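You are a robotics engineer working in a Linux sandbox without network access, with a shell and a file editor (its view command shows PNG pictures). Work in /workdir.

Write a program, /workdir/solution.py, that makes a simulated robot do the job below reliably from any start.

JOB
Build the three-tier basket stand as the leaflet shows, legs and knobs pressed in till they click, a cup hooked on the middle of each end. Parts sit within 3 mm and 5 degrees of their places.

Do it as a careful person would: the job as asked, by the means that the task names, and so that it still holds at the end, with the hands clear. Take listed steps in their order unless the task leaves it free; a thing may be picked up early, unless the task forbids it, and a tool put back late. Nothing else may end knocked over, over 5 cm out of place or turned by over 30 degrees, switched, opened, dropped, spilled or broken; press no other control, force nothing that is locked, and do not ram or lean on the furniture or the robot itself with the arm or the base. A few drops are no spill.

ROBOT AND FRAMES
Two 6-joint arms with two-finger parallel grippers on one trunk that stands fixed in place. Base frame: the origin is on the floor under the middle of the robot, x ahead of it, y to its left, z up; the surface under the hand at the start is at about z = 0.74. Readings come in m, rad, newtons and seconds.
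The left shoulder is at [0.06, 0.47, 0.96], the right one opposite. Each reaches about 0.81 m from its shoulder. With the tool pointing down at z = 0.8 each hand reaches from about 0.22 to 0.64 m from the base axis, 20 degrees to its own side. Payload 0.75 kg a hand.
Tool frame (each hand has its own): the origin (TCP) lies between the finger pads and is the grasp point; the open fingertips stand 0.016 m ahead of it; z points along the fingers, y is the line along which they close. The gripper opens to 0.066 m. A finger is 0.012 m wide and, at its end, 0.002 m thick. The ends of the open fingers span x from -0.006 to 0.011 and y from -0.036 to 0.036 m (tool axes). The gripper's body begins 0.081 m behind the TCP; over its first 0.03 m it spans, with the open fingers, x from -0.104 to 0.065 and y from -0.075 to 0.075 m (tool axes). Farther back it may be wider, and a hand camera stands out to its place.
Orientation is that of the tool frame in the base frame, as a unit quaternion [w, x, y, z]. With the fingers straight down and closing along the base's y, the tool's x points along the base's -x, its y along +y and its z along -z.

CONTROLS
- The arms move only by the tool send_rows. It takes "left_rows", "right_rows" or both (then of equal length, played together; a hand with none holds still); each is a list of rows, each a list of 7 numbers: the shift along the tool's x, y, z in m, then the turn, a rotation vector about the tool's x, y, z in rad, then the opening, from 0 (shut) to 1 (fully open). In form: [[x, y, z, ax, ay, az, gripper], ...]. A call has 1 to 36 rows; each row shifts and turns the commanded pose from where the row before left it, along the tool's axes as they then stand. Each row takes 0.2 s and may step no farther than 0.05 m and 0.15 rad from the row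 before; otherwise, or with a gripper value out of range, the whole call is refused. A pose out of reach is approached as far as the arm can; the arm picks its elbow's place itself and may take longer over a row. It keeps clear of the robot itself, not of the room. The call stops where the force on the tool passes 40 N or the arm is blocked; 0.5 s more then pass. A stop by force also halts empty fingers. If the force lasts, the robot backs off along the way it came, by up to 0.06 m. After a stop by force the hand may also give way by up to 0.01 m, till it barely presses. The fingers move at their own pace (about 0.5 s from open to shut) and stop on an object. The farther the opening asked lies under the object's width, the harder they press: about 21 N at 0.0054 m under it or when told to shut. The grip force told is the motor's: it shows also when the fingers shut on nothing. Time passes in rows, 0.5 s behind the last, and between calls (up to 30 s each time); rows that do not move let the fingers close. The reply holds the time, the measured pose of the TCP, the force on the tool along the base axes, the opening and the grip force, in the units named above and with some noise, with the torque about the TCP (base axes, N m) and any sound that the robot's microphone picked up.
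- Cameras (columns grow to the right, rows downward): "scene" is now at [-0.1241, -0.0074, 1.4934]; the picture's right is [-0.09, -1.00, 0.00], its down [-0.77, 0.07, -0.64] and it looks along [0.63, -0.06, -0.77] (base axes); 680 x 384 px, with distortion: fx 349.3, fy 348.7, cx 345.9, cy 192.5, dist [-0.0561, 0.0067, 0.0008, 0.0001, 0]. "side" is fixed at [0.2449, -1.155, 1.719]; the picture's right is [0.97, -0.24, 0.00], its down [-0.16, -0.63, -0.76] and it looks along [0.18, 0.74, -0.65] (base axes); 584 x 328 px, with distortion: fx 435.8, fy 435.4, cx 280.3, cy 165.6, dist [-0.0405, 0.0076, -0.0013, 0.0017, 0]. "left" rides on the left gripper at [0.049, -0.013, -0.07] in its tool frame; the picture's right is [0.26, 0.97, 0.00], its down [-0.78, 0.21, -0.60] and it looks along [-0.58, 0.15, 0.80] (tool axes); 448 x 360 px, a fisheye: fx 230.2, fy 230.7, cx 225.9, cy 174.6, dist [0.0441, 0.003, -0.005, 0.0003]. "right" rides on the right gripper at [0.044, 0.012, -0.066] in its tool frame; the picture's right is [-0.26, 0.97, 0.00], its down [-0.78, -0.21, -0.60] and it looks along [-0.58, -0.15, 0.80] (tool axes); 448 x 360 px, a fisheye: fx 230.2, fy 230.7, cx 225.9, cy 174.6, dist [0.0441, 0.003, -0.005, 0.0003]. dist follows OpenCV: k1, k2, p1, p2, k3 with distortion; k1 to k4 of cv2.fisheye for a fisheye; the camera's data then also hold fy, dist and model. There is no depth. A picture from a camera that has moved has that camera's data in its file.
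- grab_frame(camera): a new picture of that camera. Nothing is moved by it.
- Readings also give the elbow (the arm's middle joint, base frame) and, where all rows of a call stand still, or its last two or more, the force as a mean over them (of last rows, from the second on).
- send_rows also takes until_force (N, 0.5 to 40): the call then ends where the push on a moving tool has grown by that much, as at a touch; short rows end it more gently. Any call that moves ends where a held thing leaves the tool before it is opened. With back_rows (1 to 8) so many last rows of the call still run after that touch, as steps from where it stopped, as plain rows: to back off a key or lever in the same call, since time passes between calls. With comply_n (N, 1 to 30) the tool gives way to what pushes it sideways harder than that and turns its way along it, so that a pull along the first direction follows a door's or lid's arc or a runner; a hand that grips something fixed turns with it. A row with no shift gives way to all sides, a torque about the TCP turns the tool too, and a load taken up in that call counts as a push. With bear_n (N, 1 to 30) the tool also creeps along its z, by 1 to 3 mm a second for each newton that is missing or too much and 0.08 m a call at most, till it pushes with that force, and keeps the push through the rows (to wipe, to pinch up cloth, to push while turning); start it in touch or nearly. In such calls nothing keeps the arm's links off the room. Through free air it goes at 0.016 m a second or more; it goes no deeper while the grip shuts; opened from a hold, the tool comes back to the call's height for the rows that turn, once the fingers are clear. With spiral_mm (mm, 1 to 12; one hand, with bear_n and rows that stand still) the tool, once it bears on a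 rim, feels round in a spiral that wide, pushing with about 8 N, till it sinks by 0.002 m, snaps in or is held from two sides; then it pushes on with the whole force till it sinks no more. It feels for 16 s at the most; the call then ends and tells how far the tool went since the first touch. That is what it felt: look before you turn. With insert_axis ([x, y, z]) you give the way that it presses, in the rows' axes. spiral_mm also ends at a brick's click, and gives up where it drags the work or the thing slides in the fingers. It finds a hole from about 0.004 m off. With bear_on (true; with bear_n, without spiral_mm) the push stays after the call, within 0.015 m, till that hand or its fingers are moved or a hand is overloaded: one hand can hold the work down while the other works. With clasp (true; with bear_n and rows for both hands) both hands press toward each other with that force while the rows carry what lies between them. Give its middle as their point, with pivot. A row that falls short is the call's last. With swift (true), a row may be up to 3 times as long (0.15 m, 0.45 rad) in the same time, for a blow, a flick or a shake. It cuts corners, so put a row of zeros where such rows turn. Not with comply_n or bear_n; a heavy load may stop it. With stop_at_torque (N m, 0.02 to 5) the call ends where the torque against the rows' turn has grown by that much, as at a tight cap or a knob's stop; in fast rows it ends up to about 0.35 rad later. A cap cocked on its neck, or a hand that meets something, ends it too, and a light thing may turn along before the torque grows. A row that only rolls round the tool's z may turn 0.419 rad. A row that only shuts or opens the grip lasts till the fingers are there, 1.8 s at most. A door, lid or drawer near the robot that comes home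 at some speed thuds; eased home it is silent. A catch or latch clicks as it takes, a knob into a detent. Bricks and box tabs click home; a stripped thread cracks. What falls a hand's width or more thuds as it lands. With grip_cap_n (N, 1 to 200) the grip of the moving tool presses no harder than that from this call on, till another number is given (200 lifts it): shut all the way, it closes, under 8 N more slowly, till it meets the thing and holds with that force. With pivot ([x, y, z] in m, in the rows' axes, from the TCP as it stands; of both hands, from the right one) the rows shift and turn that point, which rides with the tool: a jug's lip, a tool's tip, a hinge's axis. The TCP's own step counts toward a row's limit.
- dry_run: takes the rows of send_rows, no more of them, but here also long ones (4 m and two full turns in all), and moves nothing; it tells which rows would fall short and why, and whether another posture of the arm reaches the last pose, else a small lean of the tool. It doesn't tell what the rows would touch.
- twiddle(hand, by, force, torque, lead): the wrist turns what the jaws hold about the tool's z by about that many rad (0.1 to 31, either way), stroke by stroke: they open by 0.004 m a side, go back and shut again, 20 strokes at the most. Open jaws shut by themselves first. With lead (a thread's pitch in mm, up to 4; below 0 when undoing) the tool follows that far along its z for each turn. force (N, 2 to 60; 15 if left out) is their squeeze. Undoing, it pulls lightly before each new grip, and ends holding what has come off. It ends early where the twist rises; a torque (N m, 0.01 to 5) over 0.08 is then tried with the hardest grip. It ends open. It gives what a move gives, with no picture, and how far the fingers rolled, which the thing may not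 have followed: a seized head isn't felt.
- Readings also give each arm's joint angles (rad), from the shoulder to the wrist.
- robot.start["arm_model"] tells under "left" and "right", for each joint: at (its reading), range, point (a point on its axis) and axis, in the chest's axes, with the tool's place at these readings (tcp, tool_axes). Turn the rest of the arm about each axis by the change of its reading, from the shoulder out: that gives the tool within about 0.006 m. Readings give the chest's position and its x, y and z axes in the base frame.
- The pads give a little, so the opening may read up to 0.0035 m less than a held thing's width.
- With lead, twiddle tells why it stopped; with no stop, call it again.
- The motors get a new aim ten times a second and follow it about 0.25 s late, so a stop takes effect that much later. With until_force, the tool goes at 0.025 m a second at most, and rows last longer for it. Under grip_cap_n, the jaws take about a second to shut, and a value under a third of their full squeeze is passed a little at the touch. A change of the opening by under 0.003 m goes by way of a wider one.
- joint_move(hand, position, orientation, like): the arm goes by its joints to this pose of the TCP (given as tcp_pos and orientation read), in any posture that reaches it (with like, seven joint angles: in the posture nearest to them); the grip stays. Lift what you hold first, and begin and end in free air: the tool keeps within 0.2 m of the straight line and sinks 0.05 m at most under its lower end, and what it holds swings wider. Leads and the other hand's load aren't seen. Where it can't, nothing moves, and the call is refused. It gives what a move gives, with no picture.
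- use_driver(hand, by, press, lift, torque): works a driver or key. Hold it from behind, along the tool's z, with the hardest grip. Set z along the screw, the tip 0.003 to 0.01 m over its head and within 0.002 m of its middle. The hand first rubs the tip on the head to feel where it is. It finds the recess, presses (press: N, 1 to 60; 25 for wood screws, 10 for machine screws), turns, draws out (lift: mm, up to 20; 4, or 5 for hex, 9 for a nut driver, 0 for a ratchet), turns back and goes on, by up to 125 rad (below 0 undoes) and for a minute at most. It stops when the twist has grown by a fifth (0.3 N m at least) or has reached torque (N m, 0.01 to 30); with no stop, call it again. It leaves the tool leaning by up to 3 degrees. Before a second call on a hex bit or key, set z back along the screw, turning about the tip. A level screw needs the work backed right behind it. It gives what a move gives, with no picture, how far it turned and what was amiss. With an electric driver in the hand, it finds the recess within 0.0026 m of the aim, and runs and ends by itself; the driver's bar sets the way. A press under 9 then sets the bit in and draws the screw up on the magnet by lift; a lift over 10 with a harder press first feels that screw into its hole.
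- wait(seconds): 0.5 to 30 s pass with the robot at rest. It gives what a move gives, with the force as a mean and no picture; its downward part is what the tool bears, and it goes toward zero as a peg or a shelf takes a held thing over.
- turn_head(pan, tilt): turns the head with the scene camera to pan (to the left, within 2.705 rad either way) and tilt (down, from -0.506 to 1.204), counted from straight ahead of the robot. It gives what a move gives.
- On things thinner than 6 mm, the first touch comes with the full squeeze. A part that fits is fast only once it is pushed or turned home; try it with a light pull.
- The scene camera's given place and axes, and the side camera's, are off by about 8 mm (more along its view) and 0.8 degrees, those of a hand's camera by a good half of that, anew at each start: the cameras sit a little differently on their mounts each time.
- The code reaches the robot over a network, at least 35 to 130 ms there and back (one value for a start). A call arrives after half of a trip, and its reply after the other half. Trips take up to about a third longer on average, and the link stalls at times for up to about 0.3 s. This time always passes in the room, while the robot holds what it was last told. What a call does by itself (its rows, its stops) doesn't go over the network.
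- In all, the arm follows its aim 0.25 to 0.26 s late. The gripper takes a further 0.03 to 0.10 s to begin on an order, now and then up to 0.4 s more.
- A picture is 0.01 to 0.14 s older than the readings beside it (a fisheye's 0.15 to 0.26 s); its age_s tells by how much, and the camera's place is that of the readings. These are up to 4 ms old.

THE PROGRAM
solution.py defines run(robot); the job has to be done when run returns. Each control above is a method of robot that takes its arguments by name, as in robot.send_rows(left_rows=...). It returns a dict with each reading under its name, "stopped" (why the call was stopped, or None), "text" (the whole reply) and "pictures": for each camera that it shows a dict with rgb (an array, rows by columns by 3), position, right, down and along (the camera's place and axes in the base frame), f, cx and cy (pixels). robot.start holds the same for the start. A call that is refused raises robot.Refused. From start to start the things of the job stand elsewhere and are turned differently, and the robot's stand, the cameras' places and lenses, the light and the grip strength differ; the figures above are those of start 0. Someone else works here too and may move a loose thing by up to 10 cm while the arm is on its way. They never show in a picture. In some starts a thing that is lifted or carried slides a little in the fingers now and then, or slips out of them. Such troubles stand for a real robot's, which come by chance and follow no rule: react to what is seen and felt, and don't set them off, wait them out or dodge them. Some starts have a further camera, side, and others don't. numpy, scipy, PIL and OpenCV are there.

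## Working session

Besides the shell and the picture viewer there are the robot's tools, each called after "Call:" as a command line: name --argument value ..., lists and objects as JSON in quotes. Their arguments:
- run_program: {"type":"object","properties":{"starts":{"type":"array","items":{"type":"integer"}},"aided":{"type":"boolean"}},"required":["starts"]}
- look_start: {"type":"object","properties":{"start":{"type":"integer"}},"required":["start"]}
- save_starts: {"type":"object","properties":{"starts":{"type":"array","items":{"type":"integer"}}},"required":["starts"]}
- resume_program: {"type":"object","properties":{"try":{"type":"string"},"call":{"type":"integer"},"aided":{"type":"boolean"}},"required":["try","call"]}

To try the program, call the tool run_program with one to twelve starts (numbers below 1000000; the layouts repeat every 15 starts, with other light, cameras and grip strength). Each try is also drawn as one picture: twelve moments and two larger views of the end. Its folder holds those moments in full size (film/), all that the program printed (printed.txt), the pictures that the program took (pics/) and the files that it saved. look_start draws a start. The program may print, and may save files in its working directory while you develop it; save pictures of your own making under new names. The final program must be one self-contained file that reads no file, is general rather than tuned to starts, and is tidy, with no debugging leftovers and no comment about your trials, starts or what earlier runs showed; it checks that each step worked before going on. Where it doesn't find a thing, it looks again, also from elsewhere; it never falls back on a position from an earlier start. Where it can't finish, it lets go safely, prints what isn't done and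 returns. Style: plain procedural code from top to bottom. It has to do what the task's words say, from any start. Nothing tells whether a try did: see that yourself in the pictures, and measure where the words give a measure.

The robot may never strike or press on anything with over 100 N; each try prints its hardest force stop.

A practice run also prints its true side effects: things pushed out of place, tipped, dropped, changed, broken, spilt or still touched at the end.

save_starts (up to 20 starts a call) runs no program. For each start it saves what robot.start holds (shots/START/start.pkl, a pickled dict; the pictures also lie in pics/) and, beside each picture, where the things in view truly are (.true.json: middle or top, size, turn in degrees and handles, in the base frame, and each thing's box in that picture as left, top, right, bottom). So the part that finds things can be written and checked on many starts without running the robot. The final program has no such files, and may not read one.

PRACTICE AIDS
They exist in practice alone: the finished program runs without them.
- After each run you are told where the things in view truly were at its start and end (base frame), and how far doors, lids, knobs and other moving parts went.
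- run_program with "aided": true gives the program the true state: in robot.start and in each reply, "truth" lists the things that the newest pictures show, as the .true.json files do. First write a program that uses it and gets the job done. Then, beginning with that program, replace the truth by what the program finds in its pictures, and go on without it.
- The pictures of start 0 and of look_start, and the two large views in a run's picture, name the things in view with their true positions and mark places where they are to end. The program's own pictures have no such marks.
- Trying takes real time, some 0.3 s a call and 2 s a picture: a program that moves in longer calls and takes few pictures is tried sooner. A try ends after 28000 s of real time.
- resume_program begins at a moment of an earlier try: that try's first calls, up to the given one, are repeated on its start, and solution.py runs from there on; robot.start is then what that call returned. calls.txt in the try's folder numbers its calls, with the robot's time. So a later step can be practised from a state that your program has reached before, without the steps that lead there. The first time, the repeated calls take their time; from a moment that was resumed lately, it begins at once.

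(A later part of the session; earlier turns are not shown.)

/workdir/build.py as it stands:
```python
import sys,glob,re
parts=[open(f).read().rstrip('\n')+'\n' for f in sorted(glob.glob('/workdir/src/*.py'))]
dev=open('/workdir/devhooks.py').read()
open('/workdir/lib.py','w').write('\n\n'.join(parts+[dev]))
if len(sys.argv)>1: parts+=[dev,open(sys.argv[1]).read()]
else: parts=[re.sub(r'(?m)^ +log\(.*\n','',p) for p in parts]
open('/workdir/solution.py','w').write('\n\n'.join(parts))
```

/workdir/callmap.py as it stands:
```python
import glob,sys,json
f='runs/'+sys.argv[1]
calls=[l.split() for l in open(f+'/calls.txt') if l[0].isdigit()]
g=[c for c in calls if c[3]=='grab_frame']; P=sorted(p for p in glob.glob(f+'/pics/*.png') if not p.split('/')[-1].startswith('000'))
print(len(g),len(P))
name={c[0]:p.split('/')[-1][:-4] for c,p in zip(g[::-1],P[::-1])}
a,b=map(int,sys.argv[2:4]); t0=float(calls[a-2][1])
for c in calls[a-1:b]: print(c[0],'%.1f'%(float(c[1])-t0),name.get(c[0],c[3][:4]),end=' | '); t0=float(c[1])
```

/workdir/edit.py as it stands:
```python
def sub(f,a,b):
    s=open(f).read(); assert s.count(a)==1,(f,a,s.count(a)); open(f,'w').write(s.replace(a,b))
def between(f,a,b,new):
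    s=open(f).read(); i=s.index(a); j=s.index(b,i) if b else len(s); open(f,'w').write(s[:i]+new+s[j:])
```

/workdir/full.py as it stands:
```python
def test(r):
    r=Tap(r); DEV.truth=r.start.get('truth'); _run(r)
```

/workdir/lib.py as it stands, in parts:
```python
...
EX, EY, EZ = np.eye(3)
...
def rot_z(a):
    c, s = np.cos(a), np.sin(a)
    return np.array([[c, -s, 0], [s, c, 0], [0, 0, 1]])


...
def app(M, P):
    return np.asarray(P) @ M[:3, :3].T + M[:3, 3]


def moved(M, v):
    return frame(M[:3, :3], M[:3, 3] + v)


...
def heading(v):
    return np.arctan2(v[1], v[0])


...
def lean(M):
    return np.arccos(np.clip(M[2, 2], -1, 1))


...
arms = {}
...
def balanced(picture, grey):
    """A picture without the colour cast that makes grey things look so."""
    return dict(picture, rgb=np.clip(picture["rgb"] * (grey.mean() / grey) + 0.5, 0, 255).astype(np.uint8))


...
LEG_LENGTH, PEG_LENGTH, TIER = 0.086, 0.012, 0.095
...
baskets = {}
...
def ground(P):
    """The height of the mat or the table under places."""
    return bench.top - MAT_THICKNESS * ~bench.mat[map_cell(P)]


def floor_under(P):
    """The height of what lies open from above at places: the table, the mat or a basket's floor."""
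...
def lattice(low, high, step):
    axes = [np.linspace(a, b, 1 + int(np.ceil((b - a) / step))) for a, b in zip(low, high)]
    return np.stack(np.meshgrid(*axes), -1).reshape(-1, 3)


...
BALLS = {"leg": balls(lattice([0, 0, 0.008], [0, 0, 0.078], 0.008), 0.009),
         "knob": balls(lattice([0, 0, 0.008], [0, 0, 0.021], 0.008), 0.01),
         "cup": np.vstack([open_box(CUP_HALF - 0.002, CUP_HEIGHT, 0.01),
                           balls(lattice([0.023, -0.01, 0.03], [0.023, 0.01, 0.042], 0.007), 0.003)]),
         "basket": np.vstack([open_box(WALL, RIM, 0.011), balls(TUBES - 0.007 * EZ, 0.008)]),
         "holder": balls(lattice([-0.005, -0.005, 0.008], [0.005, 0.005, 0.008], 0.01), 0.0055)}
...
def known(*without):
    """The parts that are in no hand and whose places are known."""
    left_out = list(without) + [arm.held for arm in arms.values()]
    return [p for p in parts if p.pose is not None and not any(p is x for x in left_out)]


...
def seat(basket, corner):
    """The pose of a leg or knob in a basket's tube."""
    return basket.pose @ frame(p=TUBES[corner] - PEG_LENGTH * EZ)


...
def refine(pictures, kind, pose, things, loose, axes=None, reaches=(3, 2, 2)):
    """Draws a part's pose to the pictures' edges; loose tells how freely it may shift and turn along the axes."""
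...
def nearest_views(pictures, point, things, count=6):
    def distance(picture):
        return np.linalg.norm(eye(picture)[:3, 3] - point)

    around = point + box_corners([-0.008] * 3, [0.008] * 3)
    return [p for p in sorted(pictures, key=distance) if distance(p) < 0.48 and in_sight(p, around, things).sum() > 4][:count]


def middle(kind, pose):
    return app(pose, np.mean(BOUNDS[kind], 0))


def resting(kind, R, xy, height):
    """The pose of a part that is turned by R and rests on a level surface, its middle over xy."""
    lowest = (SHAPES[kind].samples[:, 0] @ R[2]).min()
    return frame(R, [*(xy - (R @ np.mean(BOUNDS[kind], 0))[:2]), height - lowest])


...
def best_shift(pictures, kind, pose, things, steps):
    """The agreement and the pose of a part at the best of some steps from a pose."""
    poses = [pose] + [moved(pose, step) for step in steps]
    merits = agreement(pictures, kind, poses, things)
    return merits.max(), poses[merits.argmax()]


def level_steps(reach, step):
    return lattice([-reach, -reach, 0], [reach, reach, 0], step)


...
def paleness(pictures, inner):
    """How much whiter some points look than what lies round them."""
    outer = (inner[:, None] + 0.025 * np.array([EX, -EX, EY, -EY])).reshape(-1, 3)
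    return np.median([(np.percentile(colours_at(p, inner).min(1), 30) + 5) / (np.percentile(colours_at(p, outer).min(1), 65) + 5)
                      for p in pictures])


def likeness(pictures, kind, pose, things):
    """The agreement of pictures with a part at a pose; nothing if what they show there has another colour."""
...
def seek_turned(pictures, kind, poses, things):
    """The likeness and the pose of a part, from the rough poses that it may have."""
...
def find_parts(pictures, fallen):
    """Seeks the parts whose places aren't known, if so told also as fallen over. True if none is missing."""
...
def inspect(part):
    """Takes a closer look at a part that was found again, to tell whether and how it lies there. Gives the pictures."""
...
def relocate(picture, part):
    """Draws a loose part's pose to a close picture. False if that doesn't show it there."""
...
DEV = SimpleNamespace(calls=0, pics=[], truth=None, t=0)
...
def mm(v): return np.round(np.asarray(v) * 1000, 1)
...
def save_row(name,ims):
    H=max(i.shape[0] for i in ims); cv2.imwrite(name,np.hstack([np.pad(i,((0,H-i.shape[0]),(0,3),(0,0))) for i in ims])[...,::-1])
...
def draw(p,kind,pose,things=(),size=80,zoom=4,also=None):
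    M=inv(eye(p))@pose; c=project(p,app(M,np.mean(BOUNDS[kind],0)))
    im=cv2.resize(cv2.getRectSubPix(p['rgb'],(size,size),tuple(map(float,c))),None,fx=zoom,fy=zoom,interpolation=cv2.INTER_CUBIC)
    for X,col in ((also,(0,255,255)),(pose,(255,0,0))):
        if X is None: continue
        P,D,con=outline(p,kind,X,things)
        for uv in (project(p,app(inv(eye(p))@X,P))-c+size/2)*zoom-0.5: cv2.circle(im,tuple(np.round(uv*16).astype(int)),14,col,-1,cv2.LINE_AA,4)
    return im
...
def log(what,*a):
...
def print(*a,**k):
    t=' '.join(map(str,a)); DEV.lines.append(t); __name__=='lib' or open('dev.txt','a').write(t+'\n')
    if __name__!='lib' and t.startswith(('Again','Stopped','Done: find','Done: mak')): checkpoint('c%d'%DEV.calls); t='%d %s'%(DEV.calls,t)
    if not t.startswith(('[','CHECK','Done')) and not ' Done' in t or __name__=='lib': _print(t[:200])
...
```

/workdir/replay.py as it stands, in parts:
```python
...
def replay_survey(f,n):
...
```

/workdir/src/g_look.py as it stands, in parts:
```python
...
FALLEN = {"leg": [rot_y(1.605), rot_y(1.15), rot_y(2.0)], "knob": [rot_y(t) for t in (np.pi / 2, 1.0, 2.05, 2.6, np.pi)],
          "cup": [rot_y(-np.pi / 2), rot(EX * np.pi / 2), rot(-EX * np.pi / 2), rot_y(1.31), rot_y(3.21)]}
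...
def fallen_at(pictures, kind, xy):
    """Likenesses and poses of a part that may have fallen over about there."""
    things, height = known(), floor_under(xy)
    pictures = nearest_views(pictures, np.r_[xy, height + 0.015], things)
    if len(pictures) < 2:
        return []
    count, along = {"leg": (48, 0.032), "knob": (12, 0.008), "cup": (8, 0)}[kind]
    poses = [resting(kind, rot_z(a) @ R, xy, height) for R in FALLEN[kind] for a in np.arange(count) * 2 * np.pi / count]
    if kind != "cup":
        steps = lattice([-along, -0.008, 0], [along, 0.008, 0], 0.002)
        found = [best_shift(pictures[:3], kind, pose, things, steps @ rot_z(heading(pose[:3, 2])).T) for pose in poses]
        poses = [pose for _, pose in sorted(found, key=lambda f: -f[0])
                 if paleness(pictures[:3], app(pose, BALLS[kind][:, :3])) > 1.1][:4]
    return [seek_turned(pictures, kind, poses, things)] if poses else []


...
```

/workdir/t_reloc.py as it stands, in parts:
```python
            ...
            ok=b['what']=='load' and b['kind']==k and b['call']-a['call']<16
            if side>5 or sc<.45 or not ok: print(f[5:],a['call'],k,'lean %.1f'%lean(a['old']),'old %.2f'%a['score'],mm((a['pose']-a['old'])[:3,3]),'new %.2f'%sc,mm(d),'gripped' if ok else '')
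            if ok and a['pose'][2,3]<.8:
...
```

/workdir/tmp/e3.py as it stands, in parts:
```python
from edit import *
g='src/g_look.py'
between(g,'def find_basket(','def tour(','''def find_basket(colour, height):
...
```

View /workdir/tmp/a.png

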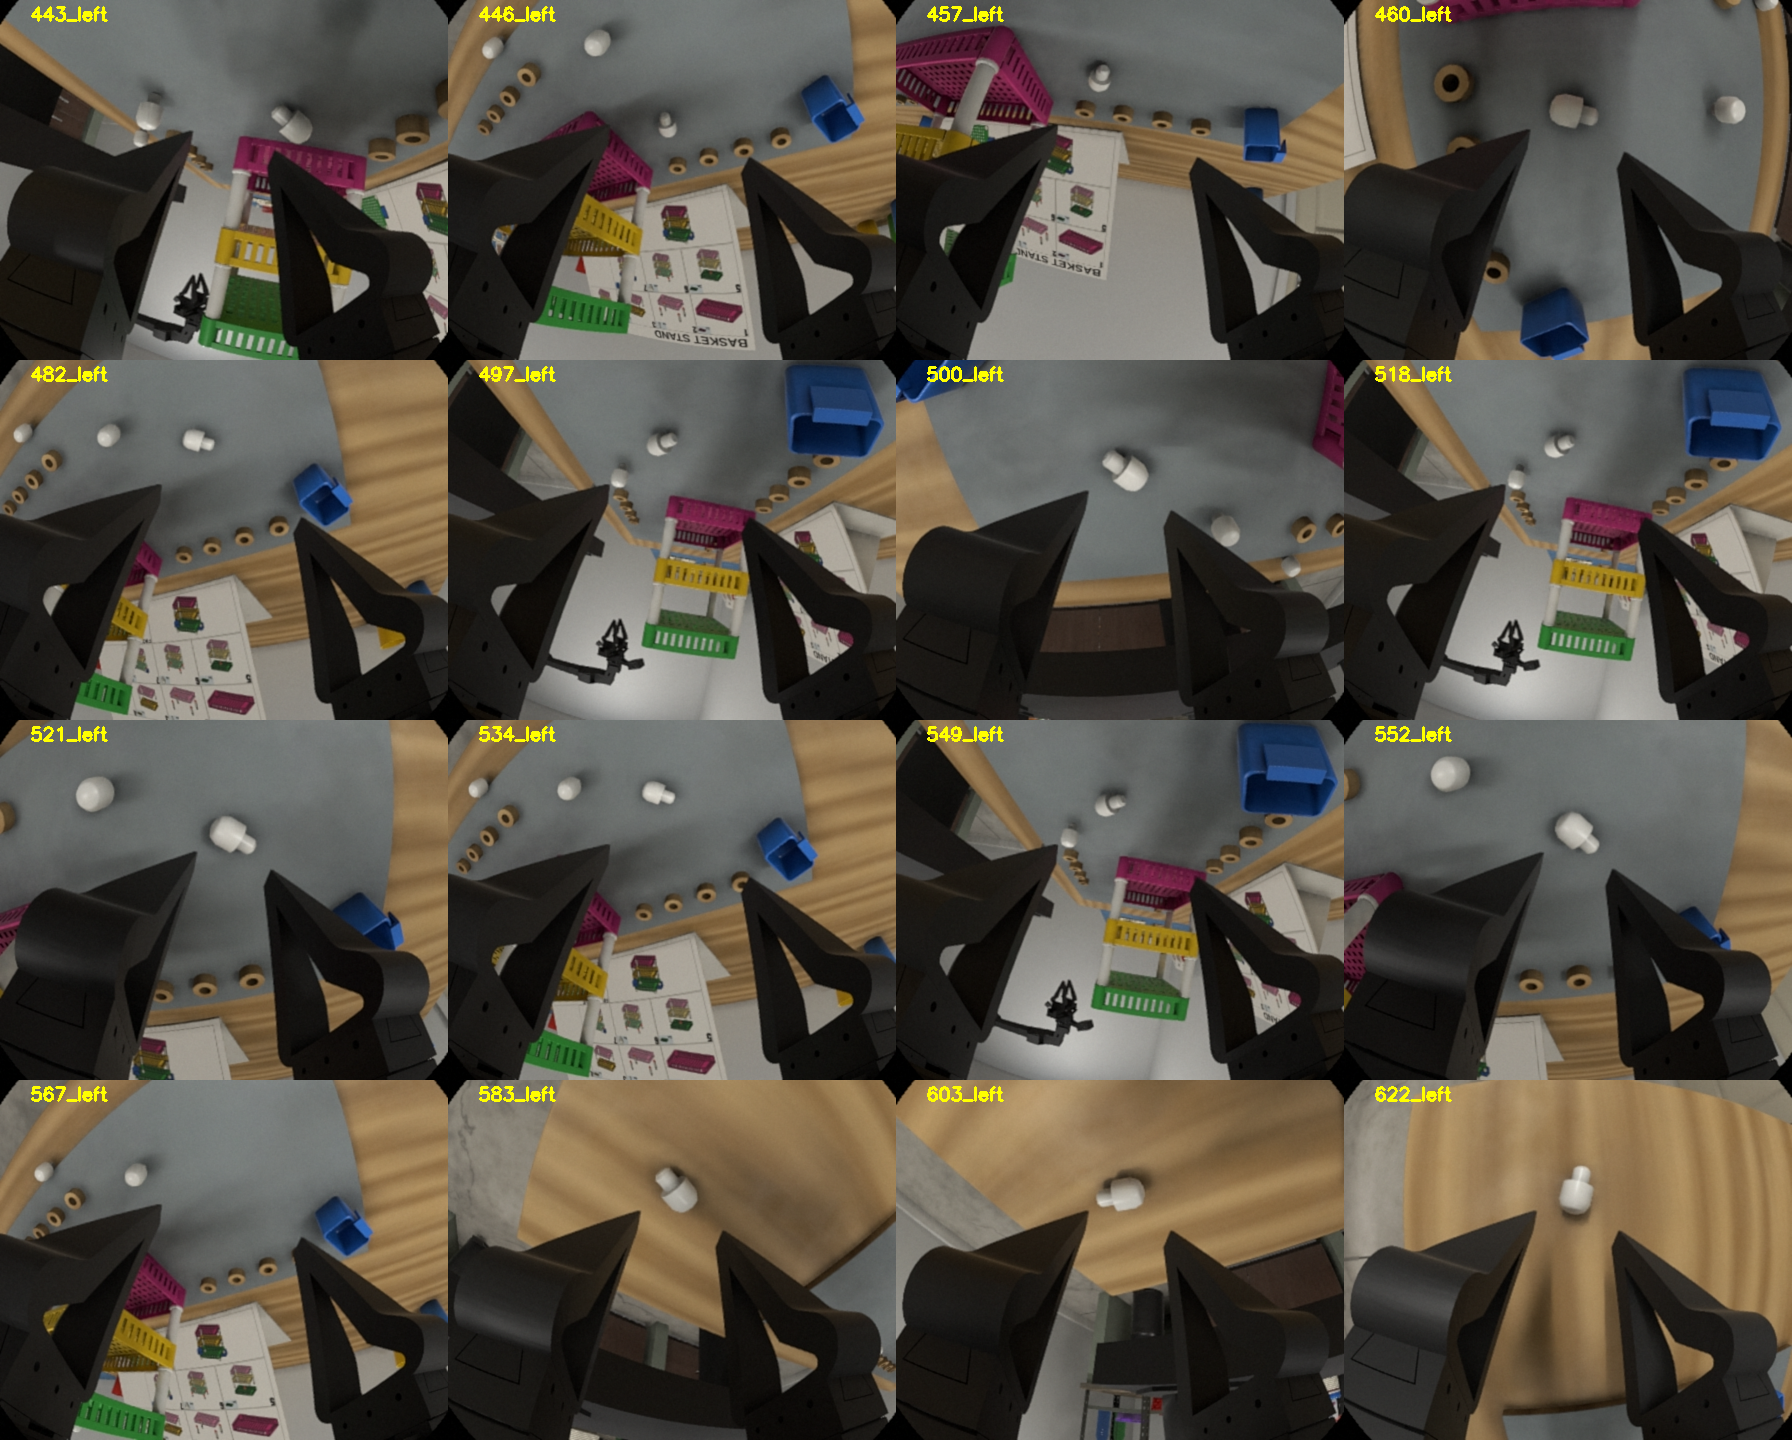

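```bash
cd /workdir && cat > t_145.py <<'E'
from replay import *
f='runs/064_start145'; load0=replay_survey(f,145)
def pic(n,opening=.066):
    p=load0(glob.glob(f+'/pics/%03d_*.png'%n)[0]); p=balanced(p,arms[p['hand']].grey); p['opening']=opening; return p
def finish_stand():
    P=baskets['pink'].pose
    for k,c in ((1,'yellow'),(2,'green')): baskets[c].pose=moved(P,k*TIER*EZ); baskets[c].fitted=True
    legs=[p for p in parts if p.kind=='leg']
    for i,l in enumerate(legs): l.pose=seat(baskets['pink' if i<4 else 'yellow'],i%4); l.fitted=True
finish_stand()
k=min((p for p in parts if p.kind=='knob'),key=lambda p:np.linalg.norm(p.pose[:2,3]-[.443,.081]))
ims=[]
def old(picture,part):
    things=known(part)
    pose = best_shift([picture], part.kind, part.pose, things, level_steps(0.012, 0.001))[1]
    pose = refine([picture], part.kind, pose, things, [0.003, 0.003, 0.0004, .005,.005,.05], reaches=(4, 3, 2))
    return pose,likeness([picture],part.kind,pose,things)
for far,near,close in (((446,448,450),(452,454,457),460),((482,484,486,488),(490,492,494,497),500),((503,505,507,509),(511,513,516,518),521),((534,536,538,540),(543,545,547,549),552),((567,570,572),(574,576,578,580),583),((586,588,590,593),(595,597,599),603),((606,608,610),(612,615,617,619),622)):
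    k.pose=None; find_parts([pic(n) for n in far+near],True)
    if k.pose is None: print('not found'); continue
    L.look_at=lambda *a,**kw:[pic(n) for n in near]; inspect(k)
    if k.pose is None: print('not inspected'); continue
    before=k.pose; c=pic(close,.04); o,so=old(c,k); ok=relocate(c,k); new=DEV.log[-1]['pose']
    print('==',close,ok,'old %.2f'%so,mm(middle('knob',before)),'new',mm(middle('knob',new)-middle('knob',before)),'old',mm(middle('knob',o)-middle('knob',before)),'lean',np.degrees(lean(before)),'ground',ground(before[:3,3]))
    ims.append(draw(c,'knob',new,size=70,also=before))
save_row('tmp/a.png',ims)
E
python3 t_145.py 2>&1 | grep -v "found \(leg\|cup\)" | cut -c1-220
```

```text
[0] found knob 0.75[381.  70. 750.]/0 0.73[449.  84. 750.]/0 0.66[310. -34. 742.]/0 0.64[ 471. -248.  750.]/0 0.64[310. -34. 745.]/0 0.03[ 667. -262.  738.]/0 0.02[ 776. -359.  741.]/0 0.00[640. -15. 
[0] found knob 0.63[483.  71. 760.]/91 0.36[498.  67. 745.]/0 0.36x[ 570. -205.  963.]/0 0.32x[657. -28. 762.]/118
[0] found knob 0.64[482.  72. 760.]/90 0.64[482.  72. 760.]/90 0.36[492.  68. 750.]/0
[0] relocate knob 0.72 [-0.5  0.9  1.5 -0.1 -0.4 -8.8]
== 460 True old 0.71 [496.7  66.6 760. ] new [-0.6  0.8  1.5] old [-0.7  0.8  0.2] lean 90.70870888750102 ground 0.7490599815147229
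[0] found knob 0.74[443. 153. 760.]/91 0.34[425. 140. 748.]/0 0.22x[675. -62. 745.]/25 0.13[666. -58. 742.]/0
[0] found knob 0.72[443. 153. 760.]/91 0.72[443. 153. 760.]/91 0.27[428. 138. 748.]/0
[0] relocate knob 0.66 [-0.7 -0.9 -0.1 -0.2  0.2 -1.5]
== 500 True old 0.66 [432.7 142.5 760.2] new [-0.7 -0.9 -0.1] old [-0.7 -0.9 -0. ] lean 91.35525082904446 ground 0.7490599815147229
[0] found knob 0.54[441. 133. 747.]/43 0.35[426. 140. 748.]/0 0.18x[663.  65. 749.]/48 0.14x[768.  81. 745.]/0
[0] found knob 0.50[419. 142. 774.]/141 0.50[442. 134. 747.]/43 0.29[426. 140. 748.]/0
[0] relocate knob 0.46 [ 0.9 -1.4  2.3  0.3  0.4  3.9]
== 521 True old 0.45 [427.7 139.7 762.6] new [ 0.9 -1.3  2.3] old [ 1.4 -1.3  0.2] lean 141.93471811988942 ground 0.7490599815147229
[0] found knob 0.54[417. 140. 775.]/142 0.36[424. 137. 747.]/0 0.10x[771.  81. 743.]/0 0.09[566. 202. 749.]/0
[0] found knob 0.53[416. 140. 775.]/141 0.53[416. 140. 775.]/142 0.31[422. 138. 748.]/0
[0] relocate knob 0.45 [ 0.9 -2.1  1.5  0.2  0.8  1. ]
== 552 True old 0.44 [425.4 137.2 763.1] new [ 0.9 -2.1  1.5] old [ 1.1 -2.   0.1] lean 141.44467898341293 ground 0.7490599815147229
[0] found knob 0.50[374. 428. 767.]/154 0.46[378. 424. 736.]/0 0.29[568.  10. 943.]/0 0.24[ 329. -177.  744.]/0
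[0] found knob 0.52x[384. 424. 733.]/12 0.46[394. 427. 739.]/46 0.46[378. 424. 736.]/0
[0] relocate knob 0.37 [ 2.7 -1.2 -1.3  0.   0.   0. ]
== 583 True old 0.37 [378.2 423.8 751.4] new [ 2.7 -1.2 -1.3] old [ 3.3 -0.8 -0. ] lean 0.0 ground 0.7400599815147229
[0] found knob 0.74[385. 443. 754.]/92 0.51[377. 424. 738.]/0 0.08x[595. 244. 733.]/0 0.00[565. 205. 749.]/0
[0] found knob 0.73[385. 443. 754.]/91 0.55[386. 417. 736.]/29 0.41[377. 424. 737.]/0
[0] relocate knob 0.68 [  0.5  -1.3   0.2  -0.6   0.2 -20.9]
== 603 True old 0.68 [380.9 428.6 753. ] new [ 0.2 -1.2  0.2] old [ 0.2 -1.2  0.1] lean 91.68675133111446 ground 0.7400599815147229
[0] found knob 0.72[385. 443. 754.]/91 0.50[378. 424. 738.]/0 0.02[466. 248. 744.]/0 0.02[486. 145. 749.]/0
[0] found knob 0.71[385. 443. 754.]/91 0.70[385. 443. 753.]/90 0.43[377. 424. 737.]/0
[0] relocate knob 0.69 [ 0.5 -1.4 -0.3 -0.3 -0.  -7.4]
== 622 True old 0.69 [380.9 428.5 753. ] new [ 0.3 -1.3 -0.3] old [ 0.3 -1.4 -0. ] lean 91.7431359592336 ground 0.7400599815147229
```

View /workdir/tmp/a.png

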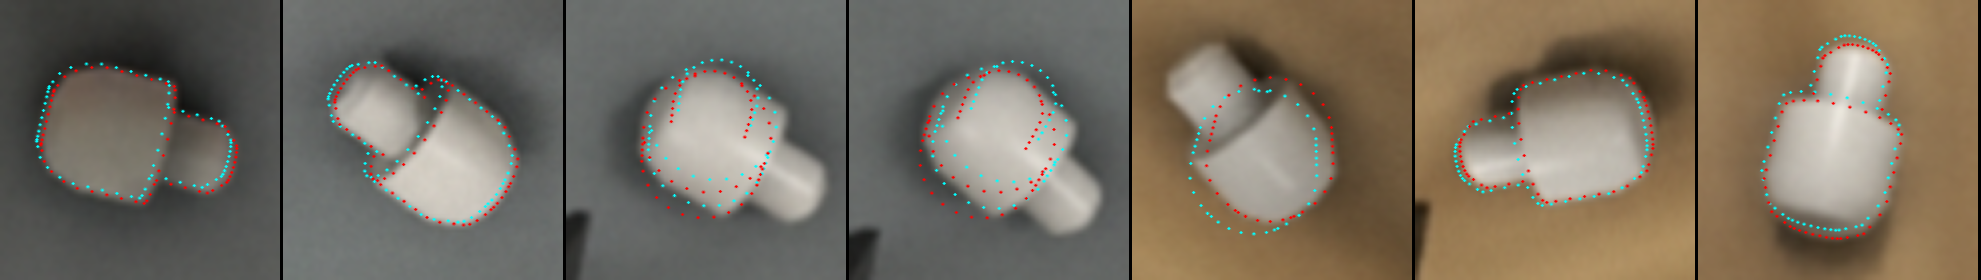

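```bash
cd /workdir && cat src/f_small.py
```

```text
# ---------------------------------------------------------------- seeing small parts

def lathe(*profile):
    a = np.arange(24) * np.pi / 12
    return np.vstack([np.c_[r * np.cos(a), r * np.sin(a), np.full(24, z)] for r, z in profile])


def rounded_box(half, radius, *heights):
    return np.array([[x * (half[0] - radius + radius * np.cos(a)), y * (half[1] - radius + radius * np.sin(a)), z]
                     for x in (-1, 1) for y in (-1, 1) for a in np.linspace(0, np.pi / 2, 4) for z in heights])


def solid(*clouds, hollow=None):
    """A shape made of convex pieces: their planes, and points on its edges with direction, length and both faces' normals."""
    planes, samples = [], []
    for cloud in clouds + (() if hollow is None else (hollow,)):
        hull = ConvexHull(cloud)
        if cloud is not hollow:
            planes.append(np.unique(hull.equations.round(6), axis=0))
        for f, g in ((f, g) for f, near in enumerate(hull.neighbors) for g in near if f < g):
            a, b = cloud[np.intersect1d(hull.simplices[f], hull.simplices[g])]
            normals = hull.equations[[f, g], :3]
            if cloud is hollow:
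                if min(a[2], b[2]) < cloud[:, 2].max() - 1e-6:
                    continue
                normals = [EZ, -EZ] if normals[0] @ normals[1] < 0.9999 else [EZ, EZ]
            if normals[0] @ normals[1] < 0.9999:
                count = int(np.ceil(np.linalg.norm(b - a) / 0.003))
                samples += [[a + (b - a) * (k + 0.5) / count, (b - a) / count, *normals] for k in range(count)]
    return SimpleNamespace(planes=planes, samples=np.array(samples))


SHAPES = {
    "leg": solid(lathe((0.003, 0), (0.0055, 0.0025), (0.0055, 0.012)), lathe((0.01, 0.012), (0.01, 0.014)),
                 lathe((0.008, 0.014), (0.008, 0.072)), lathe((0.0055, 0.072), (0.0055, 0.0835), (0.003, 0.086))),
    "knob": solid(lathe((0.0033, 0), (0.0056, 0.0025), (0.0056, 0.012)),
                  lathe((0.0097, 0.012), (0.0098, 0.024), (0.0076, 0.0285), (0.0045, 0.03))),
    "holder": solid(lathe((0.012, 0), (0.012, 0.013)), hollow=lathe((0.006, 0), (0.006, 0.013))),
    "cup": solid(rounded_box(CUP_HALF, 0.005, 0, 0.0428),
                 box_corners([0.0155, -0.014, 0.0428], [HOOK_REACH, 0.014, CUP_HEIGHT]),
                 box_corners([0.0235, -0.014, 0.03], [HOOK_REACH, 0.014, 0.0428]),
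                 hollow=rounded_box(CUP_HALF - 0.002, 0.003, 0, 0.0428)),
    "basket": solid(box_corners([*-HALF, 0], [*HALF, GRID_HEIGHT]),
                    *[box_corners([*(s * corner * HALF), 0], [*(s * HALF - 0.003 * s * (corner > 0)), RIM])
                      for s in (-1, 1) for corner in (np.array([1, -1]), np.array([-1, 1]))]),
}


def hidden_by(planes, origin, P, slack=0.0003):
    """Whether a convex piece lies between the origin and each point."""
    start = (planes[:, :3] @ origin + planes[:, 3] + slack)[:, None]
    rise = planes[:, :3] @ (P - origin).T
    t = -start / np.where(np.abs(rise) < 1e-12, 1e-12, rise)
    return np.where(rise < 0, t, 0).max(0, initial=0) < np.where(rise >= 0, t, 1).min(0, initial=1)


def in_sight(picture, P, things):
    """Whether points are in a picture, and hidden neither by the fingers nor by the things."""
    E = eye(picture)
    seen = in_picture(picture, app(inv(E), P))
    screens = [(thing.pose, SHAPES[thing.kind].planes) for thing in things if thing.pose is not None]
    if "hand" in picture:
        screens.append((E @ inv(arms[picture["hand"]].mount), [finger(picture["opening"], s) for s in (-1, 1)]))
    for M, pieces in screens:
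        for planes in pieces:
            seen[seen] = ~hidden_by(planes, app(inv(M), E[:3, 3]), app(inv(M), P[seen]))
    return seen


def outline(picture, kind, pose, things):
    """The visible points of a part's edges in its own frame, their steps along the edge, and which lie on its contour."""
    P, D, N1, N2 = np.moveaxis(SHAPES[kind].samples, 1, 0)
    camera = app(inv(pose), eye(picture)[:3, 3])
    a, b = ((camera - P) * N1).sum(1) > 0, ((camera - P) * N2).sum(1) > 0
    seen = (a != b) | (a & b & ((N1 * N2).sum(1) < 0.5))
    for planes in SHAPES[kind].planes:
        seen[seen] = ~hidden_by(planes, camera, P[seen] + 0.0004 * unit(N1 + N2)[seen], slack=0)
    between = [t for t in things if t.pose is not None and np.linalg.norm(t.pose[:3, 3] - pose[:3, 3]) < 0.25]
    seen[seen] = in_sight(picture, app(pose, P[seen]), between)
    return P[seen], D[seen], (a != b)[seen]


def edge_fields(picture):
    """Adds to a picture its colour gradient's tensor, and the same as a direction with a strength up to one."""
    if "tensor" not in picture:
        image = cv2.GaussianBlur(np.log(picture["rgb"] + np.float32(25)), (0, 0), 0.8)
        tint = image - image.mean(2, keepdims=True)
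        gx, gy = (cv2.Sobel(image + tint, cv2.CV_32F, *d, scale=0.125) for d in ((1, 0), (0, 1)))
        xx, yy, xy = (gx * gx).sum(2), (gy * gy).sum(2), (gx * gy).sum(2)
        picture["tensor"] = np.dstack([xx - yy, 2 * xy])
        picture["grain"] = picture["tensor"] / (xx + yy + 0.03 ** 2)[..., None]
    return picture


def doubled(n):
    return np.stack([n[..., 0] ** 2 - n[..., 1] ** 2, 2 * n[..., 0] * n[..., 1]], -1)


def agreement(pictures, kind, poses, things):
    """How well the pictures' edges follow a part's at each of several poses near the first: about 0 for nothing, 1 at best."""
    total, length = np.zeros(len(poses)), 0.02
    for picture in pictures:
        P, D, contour = outline(picture, kind, poses[0], things)
        if len(P):
            M = inv(eye(picture)) @ np.array(poses)
            n = edge_normals(picture, M[0], P, D)[1]
            weights = np.linalg.norm(np.cross(D, unit(inv(M[0])[:3, 3] - P)), axis=1) * np.where(contour, 1, 0.5)
            uv = project(picture, P @ M[:, :3, :3].transpose(0, 2, 1) + M[:, None, :3, 3])
            total += (pixels(edge_fields(picture)["grain"], uv) * doubled(n)).sum(2) @ weights
            length += weights.sum()
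    return total / length


def nearest_edges(picture, uv, n, reach):
    """How far along n an edge lies from each pixel, and how clear it is."""
    s = np.arange(-reach - 0.5, reach + 0.6, 0.5)
    A = (pixels(edge_fields(picture)["tensor"], uv[:, None] + s[:, None] * n[:, None]) * doubled(n)[:, None]).sum(2)
    A = np.sqrt(np.maximum(A, 0))
    clear = A[:, 1:-1] / (A[:, 1:-1] + 0.03) * ((A[:, 1:-1] > A[:, :-2]) & (A[:, 1:-1] >= A[:, 2:]))
    m, i = np.arange(len(uv)), (clear / (1 + 0.5 * (s[1:-1] / reach) ** 2)).argmax(1) + 1
    return s[i] + 0.5 * parabola_top(A[m, i - 1], A[m, i], A[m, i + 1]), clear[m, i - 1]


def refine(pictures, kind, pose, things, loose, axes=None, reaches=(3, 2, 2)):
    """Draws a part's pose to the pictures' edges; loose tells how freely it may shift and turn along the axes."""
    axes = frame(p=app(pose, np.mean(BOUNDS[kind], 0))) if axes is None else axes
    x, base = np.zeros(6), inv(axes) @ pose
    for reach in reaches:
        matches = []
        for picture in pictures:
            P, D, contour = outline(picture, kind, axes @ shift(x) @ base, things)
            if len(P):
                M = inv(eye(picture)) @ axes
                uv, n = edge_normals(picture, M @ shift(x) @ base, P, D)
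                off, clear = nearest_edges(picture, uv, n, reach)
                scale = clear * np.sqrt(np.linalg.norm(D, axis=1) / 0.003) * np.where(contour, 1, 0.7) / (0.35 * reach)
                matches.append((picture, M, app(base, P), uv + n * off[:, None], n * scale[:, None]))
        if matches:
            x = fit(lambda x: np.concatenate([((project(picture, app(M @ shift(x), P)) - edge) * n).sum(1)
                                              for picture, M, P, edge, n in matches]), x, loose, rounds=2, soft=1.2)[0]
    return axes @ shift(x) @ base
```

```bash
cd /workdir && cat > t_145b.py <<'E'
exec(open('t_145.py').read().split('ims=[]')[0])
k.pose=None
for near,xy in (((511,513,516,518),(.428,.140)),((543,545,547,549),(.425,.137)),((574,576,578,580),(.378,.424)),((503,505,507,509),(.428,.140))):
    xy=np.array(xy); things,height=known(),floor_under(xy); P=nearest_views([pic(n) for n in near],np.r_[xy,height+.015],things)
    poses=[(i,a,resting('knob',rot_z(a)@R,xy,height)) for i,R in enumerate(FALLEN['knob']) for a in np.arange(12)*np.pi/6]
    steps=lattice([-.008,-.008,0],[.008,.008,0],.002)
    F=[(*best_shift(P[:3],'knob',M,things,steps@rot_z(heading(M[:3,2])).T),i,a) for i,a,M in poses]
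    F.sort(key=lambda f:-f[0]); print('==',near,len(P),height)
    for r,(s,M,i,a) in enumerate(F):
        if r<8 or (i==0 and r<40):
            s2,M2=seek_turned(P,'knob',[M],things)
            print(r,'%.2f'%s,i,round(np.degrees(a)),mm(middle('knob',M)),'pale %.2f'%paleness(P[:3],app(M,BALLS['knob'][:,:3])),'-> %.2f'%s2,mm(middle('knob',M2)),round(np.degrees(lean(M2))),round(np.degrees(heading(M2[:3,2]))))
E
python3 t_145b.py 2>&1 | grep -v "found" | cut -c1-220
```

```text
== (511, 513, 516, 518) 4 0.7490599815147229
0 0.57 3 330 [428.  140.  764.5] pale 1.81 -> 0.50 [427.7 139.7 762.5] 142 -15
1 0.54 3 0 [428.  140.  764.5] pale 1.78 -> 0.47 [428.4 139.  761.9] 145 -3
2 0.54 3 300 [428.  140.  764.5] pale 1.79 -> 0.47 [430.3 137.2 756.5] 32 114
3 0.54 2 30 [433.2 143.  762. ] pale 1.82 -> 0.47 [431.9 143.1 762.7] 126 33
4 0.53 2 240 [431.7 142.5 762. ] pale 1.70 -> 0.67 [432.9 142.4 760.2] 92 -134
5 0.51 1 150 [431.5 138.  760.4] pale 1.79 -> 0.50 [432.4 138.3 757.7] 46 157
6 0.50 1 180 [430.  138.  760.4] pale 1.79 -> 0.40 [433.2 138.4 756.8] 49 176
7 0.47 1 120 [430.  136.5 760.4] pale 1.77 -> 0.48 [431.1 137.2 757.2] 40 128
8 0.47 0 210 [434.2 141.3 758.8] pale 1.68 -> 0.68 [432.8 142.4 760.2] 92 -134
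11 0.44 0 240 [434.5 143.2 758.8] pale 1.62 -> 0.68 [432.8 142.4 760.2] 92 -134
31 0.35 0 150 [431.5 138.  758.8] pale 1.66 -> 0.34 [431.3 137.5 758.6] 75 146
35 0.33 0 60 [433.5 141.5 758.8] pale 1.63 -> 0.36 [432.5 141.6 760.2] 105 51
38 0.30 0 180 [436.  138.  758.8] pale 1.58 -> 0.34 [434.7 139.3 760.4] 93 -170
== (543, 545, 547, 549) 4 0.7490599815147229
0 0.64 3 330 [425.  137.  764.5] pale 1.81 -> 0.53 [425.5 137.  763. ] 142 -15
1 0.58 3 0 [425.  137.  764.5] pale 1.81 -> 0.51 [425.9 136.6 762.7] 146 -7
2 0.56 3 300 [425.  137.  764.5] pale 1.78 -> 0.51 [427.9 134.9 756.5] 28 123
3 0.54 2 30 [430.2 140.  762. ] pale 1.89 -> 0.49 [430.4 140.3 761.7] 125 31
4 0.53 1 150 [428.5 135.  760.4] pale 1.77 -> 0.53 [429.9 135.4 758.2] 46 154
5 0.51 0 210 [431.2 138.3 758.8] pale 1.63 -> 0.71 [430.5 139.6 760.7] 91 -137
6 0.50 1 180 [427.  135.  760.4] pale 1.78 -> 0.43 [430.7 135.6 757.2] 49 175
7 0.49 1 120 [427.  133.5 760.4] pale 1.73 -> 0.52 [428.  134.4 757.1] 36 115
29 0.40 0 240 [433.2 139.2 758.8] pale 1.66 -> 0.70 [430.5 139.6 760.7] 91 -137
34 0.33 0 60 [431.5 140.2 758.8] pale 1.53 -> 0.39 [430.3 138.8 760.4] 108 48
35 0.33 0 150 [428.5 135.  758.8] pale 1.65 -> 0.33 [428.7 135.  759.2] 75 145
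39 0.31 0 180 [433.  135.  758.8] pale 1.61 -> 0.37 [432.1 137.4 759.9] 86 -162
== (574, 576, 578, 580) 4 0.7400599815147229
0 0.50 3 330 [378.  424.  755.5] pale 2.25 -> 0.48 [380.8 422.8 749.9] 26 140
1 0.50 1 210 [382.5 424.3 751.4] pale 2.26 -> 0.47 [383.3 424.8 749.5] 46 -161
2 0.49 3 0 [378.  424.  755.5] pale 2.24 -> 0.46 [383.1 424.1 748.9] 40 -167
3 0.48 1 180 [382.  424.  751.4] pale 2.22 -> 0.46 [383.4 424.4 749.3] 46 -164
4 0.48 2 60 [381.  429.2 753. ] pale 1.94 -> 0.48 [380.5 429.2 753.3] 118 51
5 0.47 3 30 [379.  422.3 755.5] pale 2.27 -> 0.46 [381.9 425.3 748.3] 32 -143
6 0.46 2 270 [382. 428. 753.] pale 1.93 -> 0.65 [380.9 428.8 753.4] 94 -105
7 0.45 0 240 [382.7 428.2 749.8] pale 1.94 -> 0.65 [381.1 428.6 753.1] 90 -107
30 0.36 0 270 [384.  430.  749.8] pale 1.85 -> 0.65 [381.1 428.6 753.1] 90 -107
36 0.31 0 90 [382.  418.  749.8] pale 1.52 -> 0.65 [381.1 428.7 753.1] 91 -106
39 0.30 0 150 [385.9 421.7 749.8] pale 1.72 -> 0.28 [384.5 422.1 753.6] 103 161
== (503, 505, 507, 509) 4 0.7490599815147229
0 0.63 3 300 [428.  140.  764.5] pale 1.77 -> 0.65 [430.2 137.8 758.2] 29 138
1 0.62 3 330 [427.  138.3 764.5] pale 1.74 -> 0.64 [430.5 137.8 758.3] 28 146
2 0.58 3 0 [428.  140.  764.5] pale 1.76 -> 0.57 [428.3 139.9 763.5] 145 5
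3 0.56 3 270 [426.  138.  764.5] pale 1.66 -> 0.61 [428.6 139.2 761.4] 157 -59
4 0.55 2 240 [431.7 142.5 762. ] pale 1.73 -> 0.73 [432.9 142.3 759.8] 93 -133
5 0.53 1 150 [431.5 138.  760.4] pale 1.73 -> 0.65 [430.3 137.8 758.3] 31 140
6 0.52 1 120 [430.  136.5 760.4] pale 1.71 -> 0.65 [430.3 137.7 758.1] 32 136
7 0.51 0 240 [435.2 140.5 758.8] pale 1.73 -> 0.72 [432.9 142.3 759.8] 92 -134
11 0.47 0 210 [434.2 141.3 758.8] pale 1.70 -> 0.72 [432.9 142.3 759.8] 92 -134
33 0.38 0 180 [434.  138.  758.8] pale 1.64 -> 0.39 [435.8 138.  755.8] 83 179
36 0.36 0 270 [430.  144.  758.8] pale 1.24 -> 0.40 [429.6 144.  760.3] 79 -91
38 0.33 0 150 [431.5 138.  758.8] pale 1.66 -> 0.44 [430.5 137.5 757.8] 67 144
```

```bash
cd /workdir && cat > tmp/e2.py <<'E'
from edit import *
f='src/g_look.py'
sub(f,'''    poses = [resting(kind, rot_z(a) @ R, xy, height) for R in FALLEN[kind] for a in np.arange(count) * 2 * np.pi / count]
    if kind != "cup":
        steps = lattice([-along, -0.008, 0], [along, 0.008, 0], 0.002)
        found = [best_shift(pictures[:3], kind, pose, things, steps @ rot_z(heading(pose[:3, 2])).T) for pose in poses]
        poses = [pose for _, pose in sorted(found, key=lambda f: -f[0])
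                 if paleness(pictures[:3], app(pose, BALLS[kind][:, :3])) > 1.1][:4]
''','''    steps, poses = lattice([-along, -0.008, 0], [along, 0.008, 0], 0.002), []
    for R in FALLEN[kind]:
        turned = [resting(kind, rot_z(a) @ R, xy, height) for a in np.arange(count) * 2 * np.pi / count]
        if kind != "cup":
            found = [best_shift(pictures[:3], kind, pose, things, steps @ rot_z(heading(pose[:3, 2])).T) for pose in turned]
            turned = [pose for _, pose in sorted(found, key=lambda f: -f[0])
                      if paleness(pictures[:3], app(pose, BALLS[kind][:, :3])) > 1.1][:3]
        poses += turned
''')
E
PYTHONPATH=. python3 tmp/e2.py && python3 build.py full.py && time python3 t_145.py 2>&1 | grep -v "found \(leg\|cup\)" | cut -c1-200; cat t_fall.py; python3 callmap.py 064_start137 385 560 | tr '|' '\n' | awk '$3!="send" && $3!="" {printf "[%s %s] ", $1, $3}'; echo;  python3 callmap.py 064_start140 440 620 | tr '|' '\n' | awk '$3!="send" && $3!="" {printf "[%s %s] ", $1, $3}'
```

```text
[0] found knob 0.75[381.  70. 750.]/0 0.73[449.  84. 750.]/0 0.66[310. -34. 742.]/0 0.64[ 471. -248.  750.]/0 0.64[310. -34. 745.]/0 0.03[ 667. -262.  738.]/0 0.02[ 776. -359.  741.]/0 0.00[640. -15. 
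[0] found knob 0.63[483.  71. 760.]/91 0.36[498.  67. 745.]/0 0.36x[ 570. -205.  963.]/0 0.32x[657. -28. 762.]/118
[0] found knob 0.64[482.  72. 760.]/90 0.64[482.  72. 760.]/90 0.36[492.  68. 750.]/0
[0] relocate knob 0.72 [-0.5  0.9  1.5 -0.1 -0.4 -8.8]
== 460 True old 0.71 [496.7  66.6 760. ] new [-0.6  0.8  1.5] old [-0.7  0.8  0.2] lean 90.70870888750102 ground 0.7490599815147229
[0] found knob 0.74[443. 153. 760.]/91 0.34[425. 140. 748.]/0 0.22x[675. -62. 745.]/25 0.13[666. -58. 742.]/0
[0] found knob 0.72[443. 153. 760.]/91 0.72[443. 153. 760.]/91 0.27[428. 138. 748.]/0
[0] relocate knob 0.66 [-0.7 -0.9 -0.1 -0.2  0.2 -1.5]
== 500 True old 0.66 [432.7 142.5 760.2] new [-0.7 -0.9 -0.1] old [-0.7 -0.9 -0. ] lean 91.35525082904446 ground 0.7490599815147229
[0] found knob 0.71[443. 153. 761.]/91 0.35[426. 140. 748.]/0 0.18x[663.  65. 749.]/48 0.14x[768.  81. 745.]/0
[0] found knob 0.68[443. 153. 761.]/91 0.67[443. 153. 761.]/91 0.27[428. 138. 749.]/0
[0] relocate knob 0.74 [ 0.2  0.3  0.4 -0.1  0.3  6.5]
== 521 True old 0.74 [432.8 142.4 760.2] new [0.3 0.3 0.4] old [0.4 0.3 0.1] lean 91.65295817353268 ground 0.7490599815147229
[0] found knob 0.72[442. 150. 761.]/91 0.36[424. 137. 747.]/0 0.10x[771.  81. 743.]/0 0.09[566. 202. 749.]/0
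[0] found knob 0.71[442. 150. 761.]/91 0.70[442. 150. 761.]/91 0.29[425. 138. 747.]/0
[0] relocate knob 0.73 [ 0.2  0.1  0.  -0.1  0.3  6.2]
== 552 True old 0.73 [430.5 139.6 760.7] new [0.2 0.1 0. ] old [0.2 0.1 0. ] lean 91.31061490747048 ground 0.7490599815147229
[0] found knob 0.65[385. 443. 753.]/89 0.46[378. 424. 736.]/0 0.29[568.  10. 943.]/0 0.24[ 329. -177.  744.]/0
[0] found knob 0.65[385. 443. 753.]/89 0.65[385. 443. 753.]/89 0.46[378. 424. 736.]/0
[0] relocate knob 0.70 [-0.2 -1.5 -0.5  0.5 -0.1  0.4]
== 583 True old 0.70 [381.  428.6 753.1] new [-0.2 -1.5 -0.5] old [-0.  -1.4 -0.1] lean 89.62900008480885 ground 0.7400599815147229
[0] found knob 0.74[385. 443. 754.]/91 0.51[377. 424. 738.]/0 0.08x[595. 244. 733.]/0 0.00[565. 205. 749.]/0
[0] found knob 0.73[385. 443. 754.]/91 0.73[385. 443. 753.]/91 0.41[377. 424. 737.]/0
[0] relocate knob 0.68 [  0.5  -1.3   0.2  -0.6   0.2 -20.5]
== 603 True old 0.68 [380.9 428.6 753. ] new [ 0.2 -1.2  0.2] old [ 0.2 -1.2  0.1] lean 91.76461792375748 ground 0.7400599815147229
[0] found knob 0.72[386. 443. 753.]/91 0.50[378. 424. 738.]/0 0.02[466. 248. 744.]/0 0.02[486. 145. 749.]/0
[0] found knob 0.71[385. 443. 753.]/90 0.71[385. 443. 753.]/90 0.44[377. 424. 738.]/0
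[0] relocate knob 0.71 [ 0.4 -1.3 -0.5  0.1 -0.  -3.1]
== 622 True old 0.71 [381.  428.5 753. ] new [ 0.4 -1.3 -0.5] old [ 0.3 -1.4 -0.1] lean 90.75630774043059 ground 0.7400599815147229
from t_dry import *
CASES=[('040_start41',277),('040_start47',185),('040_start48',339),('040_start50',218),('040_start43',648),('040_start44',648)]
for f,c in CASES:
    restore(None,'runs/%s/ck_c%d.pkl'%(f,c)); out.clear()
    for a in arms.values(): a.held=None; a.q=readings(a,frame(pointing(a.side*0.3,0),[0.33,-a.side*0.45,1.05]))
    for part in [p for p in parts if not p.fitted and p.kind!='holder' and lean(p.pose)>.4]:
        b=top_basket(); room=obstacles(part); t=time.time()
        goals=[hanger(b,e) for e in(-1,1) if all(apart(p.pose,hanger(b,e))>.03 for p in parts if p.fitted)] if part.kind=='cup' else open_seats()
        goal=min(goals,key=lambda g:apart(g,part.pose)); own=placed(BALLS[part.kind],part.pose)
        near=(np.linalg.norm(own[:,None,:3]-room[:,:3],axis=2)-own[:,None,3]-room[:,3]).min()
        print(f,part.kind,mm(middle(part.kind,part.pose)),'R',(part.pose[:3,:3].T*100).round().astype(int).tolist(),'gap %.0f'%(near*1000),'pink',mm(baskets['pink'].pose[:3,3]),'takings',len(serving(holds(part),part,part.pose,room)),'settings',len(serving(holds(part),part,goal,room)))
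        try: fetch(part,goal); res='ok'
        except (GiveUp,Setback) as e: res='FAIL '+str(e)
        print('   ',res,' '.join(out),'%.0fs'%(time.time()-t),flush=True)
[388 430_right] [392 435_left] [395 438_left] [397 440_left] [399 442_left] [401 444_left] [403 446_left] [405 448_left] [407 450_left] [409 453_left] [413 457_left] [416 460_left] [418 462_left] [420 464_left] [422 467_left] [424 469_left] [426 471_left] [428 473_left] [430 475_left] [433 479_left] [442 488_left] [444 490_left] [446 492_left] [462 509_right] [471 518_right] [473 520_right] [475 522_right] [488 536_right] [497 545_right] [499 547_right] [501 549_right] [515 564_right] [524 573_right] [526 575_right] [528 577_right] [542 591_left] [544 594_left] [555 605_left] [557 607_left] 
[440 486_left] [460 507_left] [462 509_left] [464 511_left] [466 513_left] [468 515_left] [470 517_left] [472 519_left] [474 521_left] [477 525_left] [487 535_left] [489 537_left] [491 539_left] [507 556_right] [518 567_right] [520 569_right] [522 571_right] [537 587_left] [546 596_left] [548 598_left] [550 600_left] [565 616_right] [574 625_right] [576 627_right] [578 629_right] [594 646_left] [597 649_left] [606 658_left] [608 660_left] [619 672_left] 
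real	1m14.845s
user	1m36.504s
sys	0m0.411s
```

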